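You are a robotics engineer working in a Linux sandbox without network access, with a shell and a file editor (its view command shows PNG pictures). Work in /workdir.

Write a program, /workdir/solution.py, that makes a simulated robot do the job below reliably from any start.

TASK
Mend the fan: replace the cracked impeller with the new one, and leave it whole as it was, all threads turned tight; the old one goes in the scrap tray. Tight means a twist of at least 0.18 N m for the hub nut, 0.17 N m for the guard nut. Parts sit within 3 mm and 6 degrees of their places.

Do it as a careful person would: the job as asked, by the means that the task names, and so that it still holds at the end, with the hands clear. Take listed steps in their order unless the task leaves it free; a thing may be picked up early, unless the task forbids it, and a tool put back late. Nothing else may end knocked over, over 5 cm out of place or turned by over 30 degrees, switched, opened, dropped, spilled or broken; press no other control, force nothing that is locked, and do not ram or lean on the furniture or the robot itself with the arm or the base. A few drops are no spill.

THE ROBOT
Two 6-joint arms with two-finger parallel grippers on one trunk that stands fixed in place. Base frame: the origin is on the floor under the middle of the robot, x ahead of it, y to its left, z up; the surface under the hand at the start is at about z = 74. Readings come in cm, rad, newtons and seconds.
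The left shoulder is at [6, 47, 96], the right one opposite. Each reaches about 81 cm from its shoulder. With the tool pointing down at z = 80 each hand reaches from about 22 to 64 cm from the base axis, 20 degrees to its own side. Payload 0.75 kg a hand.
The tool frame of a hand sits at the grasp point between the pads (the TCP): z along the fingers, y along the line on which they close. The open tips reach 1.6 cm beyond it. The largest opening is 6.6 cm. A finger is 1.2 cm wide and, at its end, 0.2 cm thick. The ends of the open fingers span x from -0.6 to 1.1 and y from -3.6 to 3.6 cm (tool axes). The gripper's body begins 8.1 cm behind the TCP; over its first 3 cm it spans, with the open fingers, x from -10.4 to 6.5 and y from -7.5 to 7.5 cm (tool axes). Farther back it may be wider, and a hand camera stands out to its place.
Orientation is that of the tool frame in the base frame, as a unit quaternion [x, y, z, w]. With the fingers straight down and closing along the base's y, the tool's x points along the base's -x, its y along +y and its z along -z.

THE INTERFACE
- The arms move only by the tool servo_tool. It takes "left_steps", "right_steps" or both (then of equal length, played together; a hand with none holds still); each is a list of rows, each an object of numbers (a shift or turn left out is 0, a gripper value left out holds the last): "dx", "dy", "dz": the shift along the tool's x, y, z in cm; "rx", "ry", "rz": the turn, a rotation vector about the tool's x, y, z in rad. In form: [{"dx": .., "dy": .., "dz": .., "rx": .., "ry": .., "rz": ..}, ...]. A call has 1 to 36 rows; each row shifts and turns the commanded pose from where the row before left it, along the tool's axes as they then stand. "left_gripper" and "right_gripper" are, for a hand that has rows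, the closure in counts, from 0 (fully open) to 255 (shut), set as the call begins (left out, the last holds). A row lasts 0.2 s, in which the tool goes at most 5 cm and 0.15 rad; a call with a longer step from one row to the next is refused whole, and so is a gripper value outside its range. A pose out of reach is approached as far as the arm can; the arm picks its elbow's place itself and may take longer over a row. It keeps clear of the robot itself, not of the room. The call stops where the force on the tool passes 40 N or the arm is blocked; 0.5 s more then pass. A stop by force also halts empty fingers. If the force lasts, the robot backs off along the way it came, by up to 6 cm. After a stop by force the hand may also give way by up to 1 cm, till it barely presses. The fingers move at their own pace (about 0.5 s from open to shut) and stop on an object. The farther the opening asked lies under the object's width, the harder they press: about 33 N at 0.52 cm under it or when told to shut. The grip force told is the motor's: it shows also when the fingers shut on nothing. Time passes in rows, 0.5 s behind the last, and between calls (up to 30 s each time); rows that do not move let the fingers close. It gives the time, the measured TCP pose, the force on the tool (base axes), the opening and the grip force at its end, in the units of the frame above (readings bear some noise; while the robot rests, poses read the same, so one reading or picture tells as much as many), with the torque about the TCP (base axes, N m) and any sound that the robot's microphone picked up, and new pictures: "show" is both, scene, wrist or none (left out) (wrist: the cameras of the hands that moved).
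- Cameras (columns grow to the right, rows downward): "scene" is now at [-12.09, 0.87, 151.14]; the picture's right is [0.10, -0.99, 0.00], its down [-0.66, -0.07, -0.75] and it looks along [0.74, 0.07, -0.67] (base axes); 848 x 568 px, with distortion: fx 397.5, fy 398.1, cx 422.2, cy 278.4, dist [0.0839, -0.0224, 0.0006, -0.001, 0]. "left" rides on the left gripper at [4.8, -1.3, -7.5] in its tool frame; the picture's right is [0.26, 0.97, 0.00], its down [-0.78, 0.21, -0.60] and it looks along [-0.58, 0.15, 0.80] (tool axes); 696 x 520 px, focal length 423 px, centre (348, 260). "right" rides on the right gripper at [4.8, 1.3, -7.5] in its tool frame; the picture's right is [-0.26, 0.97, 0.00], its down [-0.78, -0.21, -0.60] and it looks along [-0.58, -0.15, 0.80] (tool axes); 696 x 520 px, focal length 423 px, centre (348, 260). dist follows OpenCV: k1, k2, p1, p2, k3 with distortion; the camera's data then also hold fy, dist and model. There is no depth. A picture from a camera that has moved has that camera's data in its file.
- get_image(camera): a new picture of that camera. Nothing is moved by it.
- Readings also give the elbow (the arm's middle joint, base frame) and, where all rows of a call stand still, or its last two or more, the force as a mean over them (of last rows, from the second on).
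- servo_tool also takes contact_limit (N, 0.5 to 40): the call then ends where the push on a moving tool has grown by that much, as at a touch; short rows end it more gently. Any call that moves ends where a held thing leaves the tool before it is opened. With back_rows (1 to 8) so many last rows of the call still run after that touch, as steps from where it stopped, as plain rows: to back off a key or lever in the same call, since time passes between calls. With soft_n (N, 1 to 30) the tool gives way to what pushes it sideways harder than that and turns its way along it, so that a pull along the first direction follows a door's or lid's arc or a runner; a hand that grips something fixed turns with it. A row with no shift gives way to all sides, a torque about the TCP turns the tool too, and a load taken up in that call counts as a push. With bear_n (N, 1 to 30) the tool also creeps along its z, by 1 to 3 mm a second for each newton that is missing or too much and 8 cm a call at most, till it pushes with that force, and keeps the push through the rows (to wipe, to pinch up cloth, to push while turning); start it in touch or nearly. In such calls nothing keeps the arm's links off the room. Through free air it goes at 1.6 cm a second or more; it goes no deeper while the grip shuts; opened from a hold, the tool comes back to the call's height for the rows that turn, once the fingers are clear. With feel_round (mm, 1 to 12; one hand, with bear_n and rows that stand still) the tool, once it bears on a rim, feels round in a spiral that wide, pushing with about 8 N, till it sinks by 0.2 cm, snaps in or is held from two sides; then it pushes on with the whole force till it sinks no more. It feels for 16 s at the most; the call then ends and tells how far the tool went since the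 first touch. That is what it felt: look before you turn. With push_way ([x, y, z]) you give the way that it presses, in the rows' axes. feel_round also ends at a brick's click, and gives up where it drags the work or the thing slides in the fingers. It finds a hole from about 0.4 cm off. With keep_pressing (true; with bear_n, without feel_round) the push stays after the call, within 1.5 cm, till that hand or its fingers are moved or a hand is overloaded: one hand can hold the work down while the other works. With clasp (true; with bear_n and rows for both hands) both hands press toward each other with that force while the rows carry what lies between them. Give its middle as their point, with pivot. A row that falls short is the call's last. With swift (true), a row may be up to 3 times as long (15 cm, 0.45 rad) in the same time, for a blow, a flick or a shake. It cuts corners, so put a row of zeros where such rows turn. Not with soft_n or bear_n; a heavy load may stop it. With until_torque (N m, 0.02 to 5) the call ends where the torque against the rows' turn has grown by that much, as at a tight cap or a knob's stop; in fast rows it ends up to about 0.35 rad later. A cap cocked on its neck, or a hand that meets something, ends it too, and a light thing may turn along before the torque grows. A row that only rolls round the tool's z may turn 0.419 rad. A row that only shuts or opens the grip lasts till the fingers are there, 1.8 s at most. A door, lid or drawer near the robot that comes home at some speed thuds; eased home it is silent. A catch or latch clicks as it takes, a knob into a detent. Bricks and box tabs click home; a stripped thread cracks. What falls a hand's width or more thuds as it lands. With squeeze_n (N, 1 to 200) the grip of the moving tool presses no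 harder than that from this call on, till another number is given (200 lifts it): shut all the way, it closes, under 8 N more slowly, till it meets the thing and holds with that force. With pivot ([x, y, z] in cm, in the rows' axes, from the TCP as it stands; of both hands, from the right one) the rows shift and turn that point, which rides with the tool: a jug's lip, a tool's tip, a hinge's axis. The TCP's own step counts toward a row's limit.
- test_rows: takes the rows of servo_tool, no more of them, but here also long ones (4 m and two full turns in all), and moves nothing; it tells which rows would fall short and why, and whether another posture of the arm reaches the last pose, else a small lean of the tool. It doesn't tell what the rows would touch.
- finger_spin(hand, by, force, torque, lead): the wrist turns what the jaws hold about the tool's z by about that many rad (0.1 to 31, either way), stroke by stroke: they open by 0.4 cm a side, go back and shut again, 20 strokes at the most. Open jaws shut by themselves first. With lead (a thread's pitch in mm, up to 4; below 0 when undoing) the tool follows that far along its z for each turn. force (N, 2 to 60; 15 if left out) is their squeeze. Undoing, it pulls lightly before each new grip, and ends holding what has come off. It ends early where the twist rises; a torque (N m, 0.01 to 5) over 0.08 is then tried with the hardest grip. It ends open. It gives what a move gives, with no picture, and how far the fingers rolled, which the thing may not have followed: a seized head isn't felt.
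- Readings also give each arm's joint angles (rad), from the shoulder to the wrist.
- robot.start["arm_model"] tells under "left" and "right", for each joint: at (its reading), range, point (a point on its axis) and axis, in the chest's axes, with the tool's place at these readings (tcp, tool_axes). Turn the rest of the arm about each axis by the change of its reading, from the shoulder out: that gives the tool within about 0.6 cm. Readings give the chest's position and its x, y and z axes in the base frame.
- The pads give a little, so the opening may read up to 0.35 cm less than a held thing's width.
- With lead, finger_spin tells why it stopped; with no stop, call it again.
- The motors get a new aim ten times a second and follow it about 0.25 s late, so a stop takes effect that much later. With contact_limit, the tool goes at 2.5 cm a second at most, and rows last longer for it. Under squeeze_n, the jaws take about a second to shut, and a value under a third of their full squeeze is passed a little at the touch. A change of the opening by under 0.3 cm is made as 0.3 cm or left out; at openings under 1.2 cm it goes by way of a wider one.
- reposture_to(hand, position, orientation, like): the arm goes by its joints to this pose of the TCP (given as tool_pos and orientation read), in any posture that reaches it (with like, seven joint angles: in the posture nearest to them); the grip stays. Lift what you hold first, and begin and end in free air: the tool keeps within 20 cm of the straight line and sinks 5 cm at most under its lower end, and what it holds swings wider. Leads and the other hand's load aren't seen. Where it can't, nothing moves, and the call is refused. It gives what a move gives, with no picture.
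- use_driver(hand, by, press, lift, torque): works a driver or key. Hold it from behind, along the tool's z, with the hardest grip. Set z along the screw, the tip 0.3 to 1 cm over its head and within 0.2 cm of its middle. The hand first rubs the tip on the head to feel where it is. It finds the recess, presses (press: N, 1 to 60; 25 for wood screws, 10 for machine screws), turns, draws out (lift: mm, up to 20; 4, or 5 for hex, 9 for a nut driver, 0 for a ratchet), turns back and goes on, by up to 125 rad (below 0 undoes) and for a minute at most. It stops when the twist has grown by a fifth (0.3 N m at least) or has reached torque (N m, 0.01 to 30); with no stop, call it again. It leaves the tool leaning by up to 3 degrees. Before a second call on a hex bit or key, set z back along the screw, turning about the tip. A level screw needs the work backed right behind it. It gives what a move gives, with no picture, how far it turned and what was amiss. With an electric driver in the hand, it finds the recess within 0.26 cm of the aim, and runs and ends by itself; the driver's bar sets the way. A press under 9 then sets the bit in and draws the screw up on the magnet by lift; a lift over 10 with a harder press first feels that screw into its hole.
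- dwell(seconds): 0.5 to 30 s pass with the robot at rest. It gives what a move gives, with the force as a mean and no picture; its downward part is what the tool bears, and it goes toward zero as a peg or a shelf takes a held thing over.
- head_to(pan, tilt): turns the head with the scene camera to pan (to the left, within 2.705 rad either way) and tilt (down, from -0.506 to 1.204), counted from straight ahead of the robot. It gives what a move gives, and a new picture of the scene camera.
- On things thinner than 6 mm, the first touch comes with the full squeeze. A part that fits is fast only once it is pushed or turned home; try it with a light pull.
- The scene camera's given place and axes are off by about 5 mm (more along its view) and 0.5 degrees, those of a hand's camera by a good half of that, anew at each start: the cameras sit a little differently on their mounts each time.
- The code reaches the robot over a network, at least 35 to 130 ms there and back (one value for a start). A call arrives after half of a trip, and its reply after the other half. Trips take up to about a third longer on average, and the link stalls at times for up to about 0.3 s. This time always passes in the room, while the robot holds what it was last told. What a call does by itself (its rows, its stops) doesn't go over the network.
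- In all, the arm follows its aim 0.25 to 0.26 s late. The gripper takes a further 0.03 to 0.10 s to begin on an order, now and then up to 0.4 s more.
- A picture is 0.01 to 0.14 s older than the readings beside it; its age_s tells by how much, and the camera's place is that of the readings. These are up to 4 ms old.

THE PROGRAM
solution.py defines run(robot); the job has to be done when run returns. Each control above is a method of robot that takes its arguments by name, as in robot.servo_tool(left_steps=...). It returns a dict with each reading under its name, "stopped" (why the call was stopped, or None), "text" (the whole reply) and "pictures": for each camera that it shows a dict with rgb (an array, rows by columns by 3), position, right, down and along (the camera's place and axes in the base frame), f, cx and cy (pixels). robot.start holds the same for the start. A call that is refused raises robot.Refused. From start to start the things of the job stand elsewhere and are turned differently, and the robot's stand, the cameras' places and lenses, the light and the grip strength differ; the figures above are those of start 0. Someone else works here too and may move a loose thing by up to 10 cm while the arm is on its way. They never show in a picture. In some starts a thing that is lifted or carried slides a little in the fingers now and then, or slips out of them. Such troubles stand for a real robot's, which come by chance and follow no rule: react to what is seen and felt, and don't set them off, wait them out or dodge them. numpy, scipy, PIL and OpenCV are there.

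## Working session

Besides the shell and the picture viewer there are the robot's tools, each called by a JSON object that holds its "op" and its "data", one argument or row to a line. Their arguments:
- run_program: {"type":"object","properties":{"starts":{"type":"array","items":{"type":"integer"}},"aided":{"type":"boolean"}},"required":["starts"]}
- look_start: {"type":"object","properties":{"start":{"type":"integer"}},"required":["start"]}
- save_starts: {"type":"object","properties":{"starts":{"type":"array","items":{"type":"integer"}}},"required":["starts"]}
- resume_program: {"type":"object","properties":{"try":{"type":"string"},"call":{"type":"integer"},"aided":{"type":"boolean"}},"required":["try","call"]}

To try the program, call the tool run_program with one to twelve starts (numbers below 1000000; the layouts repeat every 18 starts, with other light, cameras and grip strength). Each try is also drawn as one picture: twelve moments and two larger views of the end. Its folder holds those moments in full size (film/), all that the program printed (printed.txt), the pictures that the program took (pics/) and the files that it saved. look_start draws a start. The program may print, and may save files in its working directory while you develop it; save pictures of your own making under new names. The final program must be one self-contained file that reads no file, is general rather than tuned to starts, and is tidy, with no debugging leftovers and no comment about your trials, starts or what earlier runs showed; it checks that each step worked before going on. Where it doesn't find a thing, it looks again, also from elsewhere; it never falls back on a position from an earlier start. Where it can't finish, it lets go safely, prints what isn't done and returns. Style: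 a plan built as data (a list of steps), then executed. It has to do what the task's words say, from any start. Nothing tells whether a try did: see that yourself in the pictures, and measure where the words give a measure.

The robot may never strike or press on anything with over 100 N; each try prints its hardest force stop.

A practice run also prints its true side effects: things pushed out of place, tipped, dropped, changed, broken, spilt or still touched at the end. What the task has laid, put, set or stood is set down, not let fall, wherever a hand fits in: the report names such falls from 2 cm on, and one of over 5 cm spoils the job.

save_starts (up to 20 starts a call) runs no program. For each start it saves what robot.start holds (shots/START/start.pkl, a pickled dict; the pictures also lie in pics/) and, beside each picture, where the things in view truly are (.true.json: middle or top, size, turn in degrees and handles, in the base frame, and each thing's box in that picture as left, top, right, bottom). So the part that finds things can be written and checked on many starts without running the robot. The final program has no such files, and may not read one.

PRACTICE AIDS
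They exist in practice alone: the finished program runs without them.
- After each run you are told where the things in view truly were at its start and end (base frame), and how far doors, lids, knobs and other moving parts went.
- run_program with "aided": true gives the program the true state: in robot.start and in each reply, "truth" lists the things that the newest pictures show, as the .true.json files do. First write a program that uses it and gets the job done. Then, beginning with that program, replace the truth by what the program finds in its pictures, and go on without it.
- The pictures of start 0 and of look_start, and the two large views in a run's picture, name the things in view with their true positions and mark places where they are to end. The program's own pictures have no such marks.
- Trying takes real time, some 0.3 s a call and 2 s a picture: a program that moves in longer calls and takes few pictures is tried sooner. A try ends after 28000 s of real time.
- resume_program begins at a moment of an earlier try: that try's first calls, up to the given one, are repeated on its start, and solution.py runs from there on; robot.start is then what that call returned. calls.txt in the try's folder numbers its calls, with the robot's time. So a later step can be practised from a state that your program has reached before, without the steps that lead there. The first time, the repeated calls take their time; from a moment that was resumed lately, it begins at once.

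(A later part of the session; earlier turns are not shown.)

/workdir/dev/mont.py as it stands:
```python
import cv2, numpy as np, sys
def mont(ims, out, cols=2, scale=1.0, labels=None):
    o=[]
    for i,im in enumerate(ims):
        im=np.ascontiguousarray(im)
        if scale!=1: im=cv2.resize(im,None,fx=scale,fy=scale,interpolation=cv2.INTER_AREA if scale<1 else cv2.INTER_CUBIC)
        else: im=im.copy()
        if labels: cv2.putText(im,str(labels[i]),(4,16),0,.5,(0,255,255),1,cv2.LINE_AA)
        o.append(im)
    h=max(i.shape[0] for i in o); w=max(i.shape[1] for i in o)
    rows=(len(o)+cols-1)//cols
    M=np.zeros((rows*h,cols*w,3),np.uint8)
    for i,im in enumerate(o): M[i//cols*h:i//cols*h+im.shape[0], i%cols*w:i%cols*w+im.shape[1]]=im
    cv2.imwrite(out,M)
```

{"op": "run_program", "data": {
  "starts": [200,201,202,203,204,205,206,207,208,209,210,211],
  "aided": true
}}

```text
start 200: the program ran to its end; ended at 1444 s after 929 calls; force stops 0; side effects: none; picture: runs/065_start200/film.png
truly, at the start (base frame, cm): fan frame middle [43.2, 6.6, 79.7], turned -107.0 degrees; new impeller middle [53.1, 45.7, 76.0], turned 138.0 degrees; fan guard middle [44.2, 6.3, 86.3], turned -107.0 degrees; hub nut middle [43.2, 6.6, 85.0], turned -107.0 degrees; guard nut middle [52.7, 3.7, 85.7], turned -107.0 degrees; guard nut middle [41.0, 16.3, 85.7], turned -107.0 degrees; guard nut middle [36.0, -0.1, 85.7], turned -107.0 degrees; cracked impeller middle [43.2, 6.6, 81.8], turned -107.0 degrees; fan scrap top [36.4, -22.1, 74.4], turned -86.0 degrees; scrap tray middle [36.4, -22.1, 75.7], turned -86.0 degrees
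truly, at the end (base frame, cm): fan frame middle [33.1, 8.2, 79.7], turned -109.0 degrees; new impeller middle [33.2, 8.2, 81.8], turned -171.0 degrees; fan guard middle [34.0, 7.9, 86.3], turned -109.0 degrees; guard nut middle [50.4, 26.1, 75.1], turned 25.0 degrees; guard nut middle [41.7, 30.5, 75.1], turned 25.0 degrees; guard nut middle [48.3, 32.1, 75.1], turned 53.0 degrees; cracked impeller middle [36.5, -21.8, 76.4], turned -106.0 degrees; fan scrap top [36.4, -22.1, 74.4], turned -86.0 degrees; scrap tray middle [36.4, -22.1, 75.7], turned -86.0 degrees; leaflet middle [75.6, 4.5, 87.3], turned -107.0 degrees
trouble: DROP guard
trouble: DROP cracked impeller
trouble: DROP new impeller
hub nut tight: 0.36 N m
trouble: DROP guard
t 1444 calls 929 cpu 114

start 201: the program ran to its end; ended at 1446 s after 944 calls; force stops 0; side effects: none; picture: runs/065_start201/film.png
truly, at the start (base frame, cm): fan frame middle [40.3, 10.6, 79.7], turned -91.0 degrees; new impeller middle [42.1, 39.6, 76.0], turned -129.0 degrees; fan guard middle [41.4, 10.6, 86.3], turned -91.0 degrees; hub nut middle [40.3, 10.6, 85.0], turned -91.0 degrees; guard nut middle [50.2, 10.5, 85.7], turned -91.0 degrees; guard nut middle [35.5, 19.3, 85.7], turned -91.0 degrees; guard nut middle [35.2, 2.1, 85.7], turned -91.0 degrees; cracked impeller middle [40.3, 10.6, 81.8], turned -91.0 degrees; fan scrap top [38.5, -18.6, 74.4], turned -73.0 degrees; scrap tray middle [38.5, -18.6, 75.7], turned -73.0 degrees
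truly, at the end (base frame, cm): fan frame middle [33.4, 9.6, 79.7], turned -90.0 degrees; new impeller middle [33.4, 9.5, 81.8], turned -137.0 degrees; fan guard middle [32.8, 10.4, 86.3], turned 30.0 degrees; hub nut middle [33.4, 9.6, 85.0], turned 6.0 degrees; guard nut middle [51.3, 24.2, 75.1], turned 39.0 degrees; guard nut middle [52.7, 31.0, 75.1], turned 49.0 degrees; guard nut middle [54.4, 39.4, 75.1], turned 78.0 degrees; cracked impeller middle [39.9, -19.5, 76.4], turned 48.0 degrees; fan scrap top [38.5, -18.7, 74.4], turned -73.0 degrees; scrap tray middle [38.5, -18.7, 75.7], turned -73.0 degrees; leaflet middle [68.0, 14.0, 87.3], turned -94.0 degrees
trouble: DROP guard
trouble: DROP cracked impeller
trouble: DROP new impeller
hub nut tight: 0.35 N m
trouble: DROP guard
t 1446 calls 944 cpu 117

start 202: the program ran to its end; ended at 1503 s after 1004 calls; force stops 0; side effects: none; picture: runs/065_start202/film.png
truly, at the start (base frame, cm): fan frame middle [42.0, 5.8, 79.7], turned -72.0 degrees; new impeller middle [41.7, 37.0, 76.0], turned -171.0 degrees; fan guard middle [43.0, 6.1, 86.3], turned -72.0 degrees; hub nut middle [42.0, 5.8, 85.0], turned -72.0 degrees; guard nut middle [51.4, 8.9, 85.7], turned -72.0 degrees; guard nut middle [34.6, 12.4, 85.7], turned -72.0 degrees; guard nut middle [40.0, -3.9, 85.7], turned -72.0 degrees; cracked impeller middle [42.0, 5.8, 81.8], turned -72.0 degrees; fan scrap top [37.2, -24.1, 74.4], turned -91.0 degrees; scrap tray middle [37.2, -24.1, 75.7], turned -91.0 degrees; leaflet middle [71.7, 3.8, 87.3], turned -102.0 degrees
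truly, at the end (base frame, cm): fan frame middle [34.6, 10.1, 79.7], turned -69.0 degrees; new impeller middle [34.6, 10.0, 81.8], turned -167.0 degrees; fan guard middle [35.6, 10.3, 86.3], turned -69.0 degrees; hub nut middle [34.6, 10.1, 85.0], turned 22.0 degrees; guard nut middle [53.2, 25.0, 75.1], turned 58.0 degrees; guard nut middle [55.5, 30.7, 75.1], turned 78.0 degrees; guard nut middle [57.3, 39.4, 75.1], turned 89.0 degrees; cracked impeller middle [38.1, -24.4, 76.4], turned -84.0 degrees; fan scrap top [37.2, -24.2, 74.4], turned -91.0 degrees; scrap tray middle [37.2, -24.2, 75.7], turned -91.0 degrees; leaflet middle [71.7, 3.8, 87.3], turned -102.0 degrees
trouble: DROP guard
trouble: DROP cracked impeller
trouble: DROP new impeller
hub nut tight: 0.37 N m
trouble: DROP guard
t 1503 calls 1004 cpu 129

start 203: the program ran to its end; ended at 1742 s after 1019 calls; force stops 0; side effects: none; picture: runs/065_start203/film.png
truly, at the start (base frame, cm): fan frame middle [45.9, 16.4, 79.7], turned -116.0 degrees; new impeller middle [47.8, 45.2, 76.0], turned -92.0 degrees; fan guard middle [46.9, 15.9, 86.3], turned -116.0 degrees; hub nut middle [45.9, 16.4, 85.0], turned -116.0 degrees; guard nut middle [54.8, 12.0, 85.7], turned -116.0 degrees; guard nut middle [45.3, 26.3, 85.7], turned -116.0 degrees; guard nut middle [37.7, 10.9, 85.7], turned -116.0 degrees; cracked impeller middle [45.9, 16.4, 81.8], turned -116.0 degrees; fan scrap top [40.0, -12.1, 74.4], turned -97.0 degrees; scrap tray middle [40.0, -12.1, 75.7], turned -97.0 degrees
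truly, at the end (base frame, cm): fan frame middle [34.8, 15.4, 79.7], turned -112.0 degrees; new impeller middle [34.8, 15.4, 81.8], turned -110.0 degrees; fan guard middle [37.0, 64.4, 76.1], turned -30.0 degrees; hub nut middle [67.2, 32.4, 75.1], turned 48.0 degrees; guard nut middle [53.8, 29.5, 75.1], turned 21.0 degrees; guard nut middle [58.7, 33.8, 75.1], turned 22.0 degrees; guard nut middle [57.0, 55.7, 75.1], turned 70.0 degrees; cracked impeller middle [39.8, -12.2, 76.4], turned 101.0 degrees; fan scrap top [39.9, -12.7, 74.4], turned -94.0 degrees; scrap tray middle [39.9, -12.7, 75.7], turned -94.0 degrees
trouble: DROP guard
trouble: DROP cracked impeller
trouble: the cracked impeller is nowhere to be seen
trouble: the new impeller doesn't show where it should be
trouble: DROP new impeller
trouble: the hub nut doesn't show where it should be
trouble: the hub nut doesn't show where it should be
trouble: the fingers don't get to the middle of the hub nut
trouble: the fingers don't get to the middle of the hub nut
trouble: the hub nut doesn't show where it should be
trouble: the hub nut doesn't show where it should be
trouble: the fingers don't get to the middle of the hub nut
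trouble: the hub nut doesn't show where it should be
trouble: the fingers don't get to the middle of the hub nut
trouble: the hub nut doesn't show where it should be
trouble: the fingers don't get to the middle of the hub nut
trouble: the fingers don't get to the middle of the hub nut
not done: screw on the hub nut; tighten the hub nut; fit the guard; screw on guard nut 1; screw on guard nut 2; screw on guard nut 3; tighten the guard nuts; put the fan back in its place; take the hands clear
t 1742 calls 1019 cpu 201

start 204: the program ran to its end; ended at 1480 s after 976 calls; force stops 0; side effects: none; picture: runs/065_start204/film.png
truly, at the start (base frame, cm): fan frame middle [46.7, 9.0, 79.7], turned -123.0 degrees; new impeller middle [41.2, 35.9, 76.0], turned -107.0 degrees; fan guard middle [47.6, 8.4, 86.3], turned -123.0 degrees; hub nut middle [46.7, 9.0, 85.0], turned -123.0 degrees; guard nut middle [55.0, 3.6, 85.7], turned -123.0 degrees; guard nut middle [47.2, 18.9, 85.7], turned -123.0 degrees; guard nut middle [37.9, 4.5, 85.7], turned -123.0 degrees; cracked impeller middle [46.7, 9.0, 81.8], turned -123.0 degrees; fan scrap top [44.4, -24.6, 74.4], turned -83.0 degrees; scrap tray middle [44.4, -24.6, 75.7], turned -83.0 degrees
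truly, at the end (base frame, cm): fan frame middle [35.8, 13.0, 79.7], turned -123.0 degrees; new impeller middle [35.7, 13.0, 81.8], turned -110.0 degrees; fan guard middle [36.6, 12.4, 86.3], turned -123.0 degrees; guard nut middle [54.6, 27.3, 75.1], turned 4.0 degrees; guard nut middle [41.3, 47.8, 75.1], turned 18.0 degrees; guard nut middle [55.9, 29.5, 75.1], turned 108.0 degrees; cracked impeller middle [44.0, -24.3, 76.4], turned -112.0 degrees; fan scrap top [44.4, -24.7, 74.4], turned -83.0 degrees; scrap tray middle [44.4, -24.7, 75.7], turned -83.0 degrees; leaflet middle [77.8, 14.4, 87.3], turned -89.0 degrees
trouble: DROP guard
trouble: DROP cracked impeller
trouble: DROP new impeller
hub nut tight: 0.42 N m
trouble: DROP guard
t 1480 calls 976 cpu 111

start 205: the program ran to its end; ended at 2455 s after 1203 calls; force stops 0; side effects: none; picture: runs/065_start205/film.png
truly, at the start (base frame, cm): fan frame middle [41.9, 10.3, 79.7], turned -114.0 degrees; new impeller middle [50.1, 44.4, 76.0], turned -118.0 degrees; fan guard middle [42.9, 9.8, 86.3], turned -114.0 degrees; hub nut middle [41.9, 10.3, 85.0], turned -114.0 degrees; guard nut middle [51.0, 6.3, 85.7], turned -114.0 degrees; guard nut middle [40.8, 20.1, 85.7], turned -114.0 degrees; guard nut middle [33.9, 4.4, 85.7], turned -114.0 degrees; cracked impeller middle [41.9, 10.3, 81.8], turned -114.0 degrees; fan scrap top [39.0, -17.6, 74.4], turned -77.0 degrees; scrap tray middle [39.0, -17.6, 75.7], turned -77.0 degrees
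truly, at the end (base frame, cm): fan frame middle [33.7, 10.3, 79.7], turned -112.0 degrees; new impeller middle [42.2, 30.2, 76.0], turned 80.0 degrees; fan guard middle [36.8, 59.5, 76.1], turned -35.0 degrees; hub nut middle [56.4, 31.5, 75.1], turned 39.0 degrees; guard nut middle [41.9, 37.9, 75.1], turned 175.0 degrees; guard nut middle [53.5, 25.1, 75.1], turned 15.0 degrees; cracked impeller middle [39.3, -17.0, 76.4], turned -65.0 degrees; fan scrap top [39.0, -17.6, 74.4], turned -77.0 degrees; scrap tray middle [39.0, -17.6, 75.7], turned -77.0 degrees
trouble: DROP guard
trouble: DROP cracked impeller
trouble: DROP new impeller
trouble: the new impeller is nowhere to be seen
trouble: the new impeller is nowhere to be seen
trouble: the new impeller is nowhere to be seen
trouble: the new impeller is nowhere to be seen
trouble: the new impeller is nowhere to be seen
trouble: the new impeller is nowhere to be seen
trouble: the new impeller is nowhere to be seen
trouble: the new impeller is nowhere to be seen
trouble: the new impeller is nowhere to be seen
trouble: the new impeller is nowhere to be seen
trouble: the new impeller is nowhere to be seen
not done: fit the new impeller; screw on the hub nut; tighten the hub nut; fit the guard; screw on guard nut 1; screw on guard nut 2; screw on guard nut 3; tighten the guard nuts; put the fan back in its place; take the hands clear
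t 2454 calls 1203 cpu 295

start 206: the program ran to its end; ended at 1630 s after 1078 calls; force stops 0; side effects: none; picture: runs/065_start206/film.png
truly, at the start (base frame, cm): fan frame middle [43.3, 16.8, 79.7], turned -136.0 degrees; new impeller middle [48.2, 54.4, 76.0], turned 114.0 degrees; fan guard middle [44.0, 16.1, 86.3], turned -136.0 degrees; hub nut middle [43.3, 16.8, 85.0], turned -136.0 degrees; guard nut middle [50.2, 9.8, 85.7], turned -136.0 degrees; guard nut middle [46.0, 26.4, 85.7], turned -136.0 degrees; guard nut middle [33.7, 14.4, 85.7], turned -136.0 degrees; cracked impeller middle [43.3, 16.8, 81.8], turned -136.0 degrees; fan scrap top [37.2, -16.5, 74.4], turned -103.0 degrees; scrap tray middle [37.2, -16.5, 75.7], turned -103.0 degrees
truly, at the end (base frame, cm): fan frame middle [35.6, 12.3, 79.7], turned -135.0 degrees; new impeller middle [35.6, 12.3, 81.8], turned 91.0 degrees; fan guard middle [36.3, 11.6, 86.3], turned -135.0 degrees; hub nut middle [35.6, 12.3, 85.0], turned -41.0 degrees; guard nut middle [57.9, 45.7, 75.1], turned 19.0 degrees; guard nut middle [36.6, 44.2, 75.1], turned -3.0 degrees; guard nut middle [60.1, 51.8, 75.1], turned 39.0 degrees; cracked impeller middle [37.1, -16.7, 76.4], turned -4.0 degrees; fan scrap top [36.9, -17.7, 74.4], turned -100.0 degrees; scrap tray middle [36.9, -17.7, 75.7], turned -100.0 degrees; leaflet middle [71.2, 18.3, 87.3], turned -91.0 degrees
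trouble: DROP guard
trouble: DROP cracked impeller
trouble: the cracked impeller slipped out of the fingers
trouble: DROP new impeller
trouble: the hub nut had slid in the fingers
trouble: the hub nut had slid in the fingers
trouble: the hub nut had slid in the fingers
hub nut tight: 0.39 N m
trouble: DROP guard
t 1629 calls 1078 cpu 122

start 207: the program ran to its end; ended at 1672 s after 1124 calls; force stops 0; side effects: none; picture: runs/065_start207/film.png
truly, at the start (base frame, cm): fan frame middle [39.2, 12.1, 79.7], turned -62.0 degrees; new impeller middle [36.5, 38.3, 76.0], turned 103.0 degrees; fan guard middle [40.2, 12.6, 86.3], turned -62.0 degrees; hub nut middle [39.2, 12.1, 85.0], turned -62.0 degrees; guard nut middle [48.0, 16.8, 85.7], turned -62.0 degrees; guard nut middle [30.8, 17.3, 85.7], turned -62.0 degrees; guard nut middle [38.9, 2.2, 85.7], turned -62.0 degrees; cracked impeller middle [39.2, 12.1, 81.8], turned -62.0 degrees; fan scrap top [42.1, -22.1, 74.4], turned -121.0 degrees; scrap tray middle [42.1, -22.1, 75.7], turned -121.0 degrees; leaflet middle [68.0, 16.1, 87.3], turned -91.0 degrees
truly, at the end (base frame, cm): fan frame middle [33.1, 9.8, 79.7], turned -60.0 degrees; new impeller middle [33.1, 9.8, 81.8], turned 78.0 degrees; fan guard middle [33.0, 8.7, 86.3], turned 180.0 degrees; hub nut middle [33.1, 9.8, 85.0], turned 41.0 degrees; guard nut middle [42.4, -1.4, 75.1], turned -91.0 degrees; guard nut middle [47.9, 30.5, 75.1], turned 88.0 degrees; guard nut middle [37.9, 49.6, 75.1], turned 107.0 degrees; cracked impeller middle [42.9, -22.4, 76.4], turned 16.0 degrees; fan scrap top [42.1, -22.1, 74.4], turned -121.0 degrees; scrap tray middle [42.1, -22.1, 75.7], turned -121.0 degrees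; leaflet middle [68.0, 16.1, 87.3], turned -91.0 degrees
trouble: DROP guard
trouble: DROP cracked impeller
trouble: DROP new impeller
hub nut tight: 0.39 N m
trouble: DROP guard
t 1672 calls 1124 cpu 117

start 208: the program ran to its end; ended at 1510 s after 956 calls; force stops 0; side effects: none; picture: runs/065_start208/film.png
truly, at the start (base frame, cm): fan frame middle [44.7, 23.4, 79.7], turned -74.0 degrees; new impeller middle [67.6, 50.6, 76.0], turned -39.0 degrees; fan guard middle [45.7, 23.7, 86.3], turned -74.0 degrees; hub nut middle [44.7, 23.4, 85.0], turned -74.0 degrees; guard nut middle [54.2, 26.1, 85.7], turned -74.0 degrees; guard nut middle [37.6, 30.2, 85.7], turned -74.0 degrees; guard nut middle [42.3, 13.8, 85.7], turned -74.0 degrees; cracked impeller middle [44.7, 23.4, 81.8], turned -74.0 degrees; fan scrap top [43.4, -19.8, 74.4], turned -112.0 degrees; scrap tray middle [43.4, -19.8, 75.7], turned -112.0 degrees
truly, at the end (base frame, cm): fan frame middle [34.1, 7.7, 79.7], turned -75.0 degrees; new impeller middle [34.1, 7.7, 81.8], turned 23.0 degrees; fan guard middle [35.1, 7.9, 86.3], turned -75.0 degrees; hub nut middle [34.1, 7.7, 85.0], turned 21.0 degrees; guard nut middle [51.8, 23.6, 75.1], turned 52.0 degrees; guard nut middle [54.1, 30.2, 75.1], turned 80.0 degrees; guard nut middle [52.3, 37.3, 75.2], turned 119.0 degrees; cracked impeller middle [42.4, -21.8, 76.4], turned -40.0 degrees; fan scrap top [43.3, -20.0, 74.4], turned -112.0 degrees; scrap tray middle [43.3, -20.0, 75.7], turned -112.0 degrees
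trouble: DROP guard
trouble: DROP cracked impeller
trouble: the cracked impeller slipped out of the fingers
trouble: DROP new impeller
hub nut tight: 0.38 N m
trouble: DROP guard
t 1510 calls 956 cpu 126

start 209: the program ran to its end; ended at 1446 s after 968 calls; force stops 0; side effects: none; picture: runs/065_start209/film.png
truly, at the start (base frame, cm): fan frame middle [38.8, 5.1, 79.7], turned -152.0 degrees; new impeller middle [34.6, 42.7, 76.0], turned -58.0 degrees; fan guard middle [39.3, 4.1, 86.3], turned -152.0 degrees; hub nut middle [38.8, 5.1, 85.0], turned -152.0 degrees; guard nut middle [43.5, -3.6, 85.7], turned -152.0 degrees; guard nut middle [44.0, 13.5, 85.7], turned -152.0 degrees; guard nut middle [28.9, 5.3, 85.7], turned -152.0 degrees; cracked impeller middle [38.8, 5.1, 81.8], turned -152.0 degrees; fan scrap top [39.6, -25.7, 74.4], turned -117.0 degrees; scrap tray middle [39.6, -25.7, 75.7], turned -117.0 degrees
truly, at the end (base frame, cm): fan frame middle [35.3, 13.1, 79.7], turned -150.0 degrees; new impeller middle [35.4, 13.1, 81.8], turned -59.0 degrees; fan guard middle [35.8, 12.1, 86.3], turned -151.0 degrees; guard nut middle [46.9, 43.6, 75.1], turned 2.0 degrees; guard nut middle [53.7, 45.0, 75.1], turned -9.0 degrees; guard nut middle [60.4, 43.4, 75.1], turned 14.0 degrees; cracked impeller middle [40.0, -25.8, 76.4], turned -127.0 degrees; fan scrap top [39.6, -25.8, 74.4], turned -116.0 degrees; scrap tray middle [39.6, -25.8, 75.7], turned -116.0 degrees; leaflet middle [72.0, -5.3, 87.3], turned -96.0 degrees
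trouble: DROP guard
trouble: DROP cracked impeller
trouble: DROP new impeller
hub nut tight: 0.37 N m
trouble: DROP guard
t 1446 calls 968 cpu 131

start 210: the program ran to its end; ended at 1453 s after 947 calls; force stops 0; side effects: none; picture: runs/065_start210/film.png
truly, at the start (base frame, cm): fan frame middle [37.2, 10.9, 79.7], turned -111.0 degrees; new impeller middle [34.3, 43.9, 76.0], turned -84.0 degrees; fan guard middle [38.2, 10.6, 86.3], turned -111.0 degrees; hub nut middle [37.2, 10.9, 85.0], turned -111.0 degrees; guard nut middle [46.4, 7.4, 85.7], turned -111.0 degrees; guard nut middle [35.6, 20.7, 85.7], turned -111.0 degrees; guard nut middle [29.5, 4.7, 85.7], turned -111.0 degrees; cracked impeller middle [37.2, 10.9, 81.8], turned -111.0 degrees; fan scrap top [43.5, -17.1, 74.4], turned -87.0 degrees; leaflet middle [65.5, 24.4, 87.3], turned -84.0 degrees; scrap tray middle [43.5, -17.1, 75.7], turned -87.0 degrees
truly, at the end (base frame, cm): fan frame middle [31.4, 9.9, 79.7], turned -112.0 degrees; new impeller middle [31.4, 9.9, 81.8], turned 170.0 degrees; fan guard middle [32.4, 9.5, 86.3], turned -112.0 degrees; hub nut middle [31.4, 9.9, 85.0], turned -11.0 degrees; guard nut middle [41.0, 30.5, 75.1], turned 20.0 degrees; guard nut middle [48.5, 25.4, 75.1], turned 21.0 degrees; guard nut middle [44.8, 33.0, 75.2], turned 80.0 degrees; cracked impeller middle [43.7, -16.8, 76.4], turned -73.0 degrees; fan scrap top [43.5, -17.1, 74.4], turned -87.0 degrees; scrap tray middle [43.5, -17.1, 75.7], turned -87.0 degrees; leaflet middle [65.8, 24.1, 87.3], turned -85.0 degrees
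trouble: DROP guard
trouble: DROP cracked impeller
trouble: DROP new impeller
hub nut tight: 0.37 N m
trouble: DROP guard
t 1453 calls 947 cpu 107

start 211: the program ran to its end; ended at 1379 s after 913 calls; force stops 0; side effects: none; picture: runs/065_start211/film.png
truly, at the start (base frame, cm): fan frame middle [43.5, 16.4, 79.7], turned -126.0 degrees; new impeller middle [52.3, 42.8, 76.0], turned -81.0 degrees; fan guard middle [44.3, 15.8, 86.3], turned -126.0 degrees; hub nut middle [43.5, 16.4, 85.0], turned -126.0 degrees; guard nut middle [51.5, 10.5, 85.7], turned -126.0 degrees; guard nut middle [44.5, 26.2, 85.7], turned -126.0 degrees; guard nut middle [34.4, 12.4, 85.7], turned -126.0 degrees; cracked impeller middle [43.5, 16.4, 81.8], turned -126.0 degrees; fan scrap top [46.4, -18.1, 74.4], turned -81.0 degrees; scrap tray middle [46.4, -18.1, 75.7], turned -81.0 degrees
truly, at the end (base frame, cm): fan frame middle [35.6, 12.9, 79.7], turned -134.0 degrees; new impeller middle [35.5, 12.9, 81.8], turned -110.0 degrees; fan guard middle [36.2, 12.2, 86.3], turned -134.0 degrees; hub nut middle [35.6, 12.9, 85.0], turned -35.0 degrees; guard nut middle [39.6, 36.5, 75.1], turned 3.0 degrees; guard nut middle [54.9, 26.1, 75.1], turned -16.0 degrees; guard nut middle [59.7, 30.8, 75.1], turned 22.0 degrees; cracked impeller middle [46.0, -18.5, 76.4], turned -163.0 degrees; fan scrap top [46.5, -18.6, 74.4], turned -79.0 degrees; scrap tray middle [46.5, -18.6, 75.7], turned -79.0 degrees; leaflet middle [75.4, 16.3, 87.3], turned -99.0 degrees
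trouble: DROP guard
trouble: DROP cracked impeller
trouble: DROP new impeller
hub nut tight: 0.35 N m
trouble: DROP guard
t 1379 calls 913 cpu 118
```

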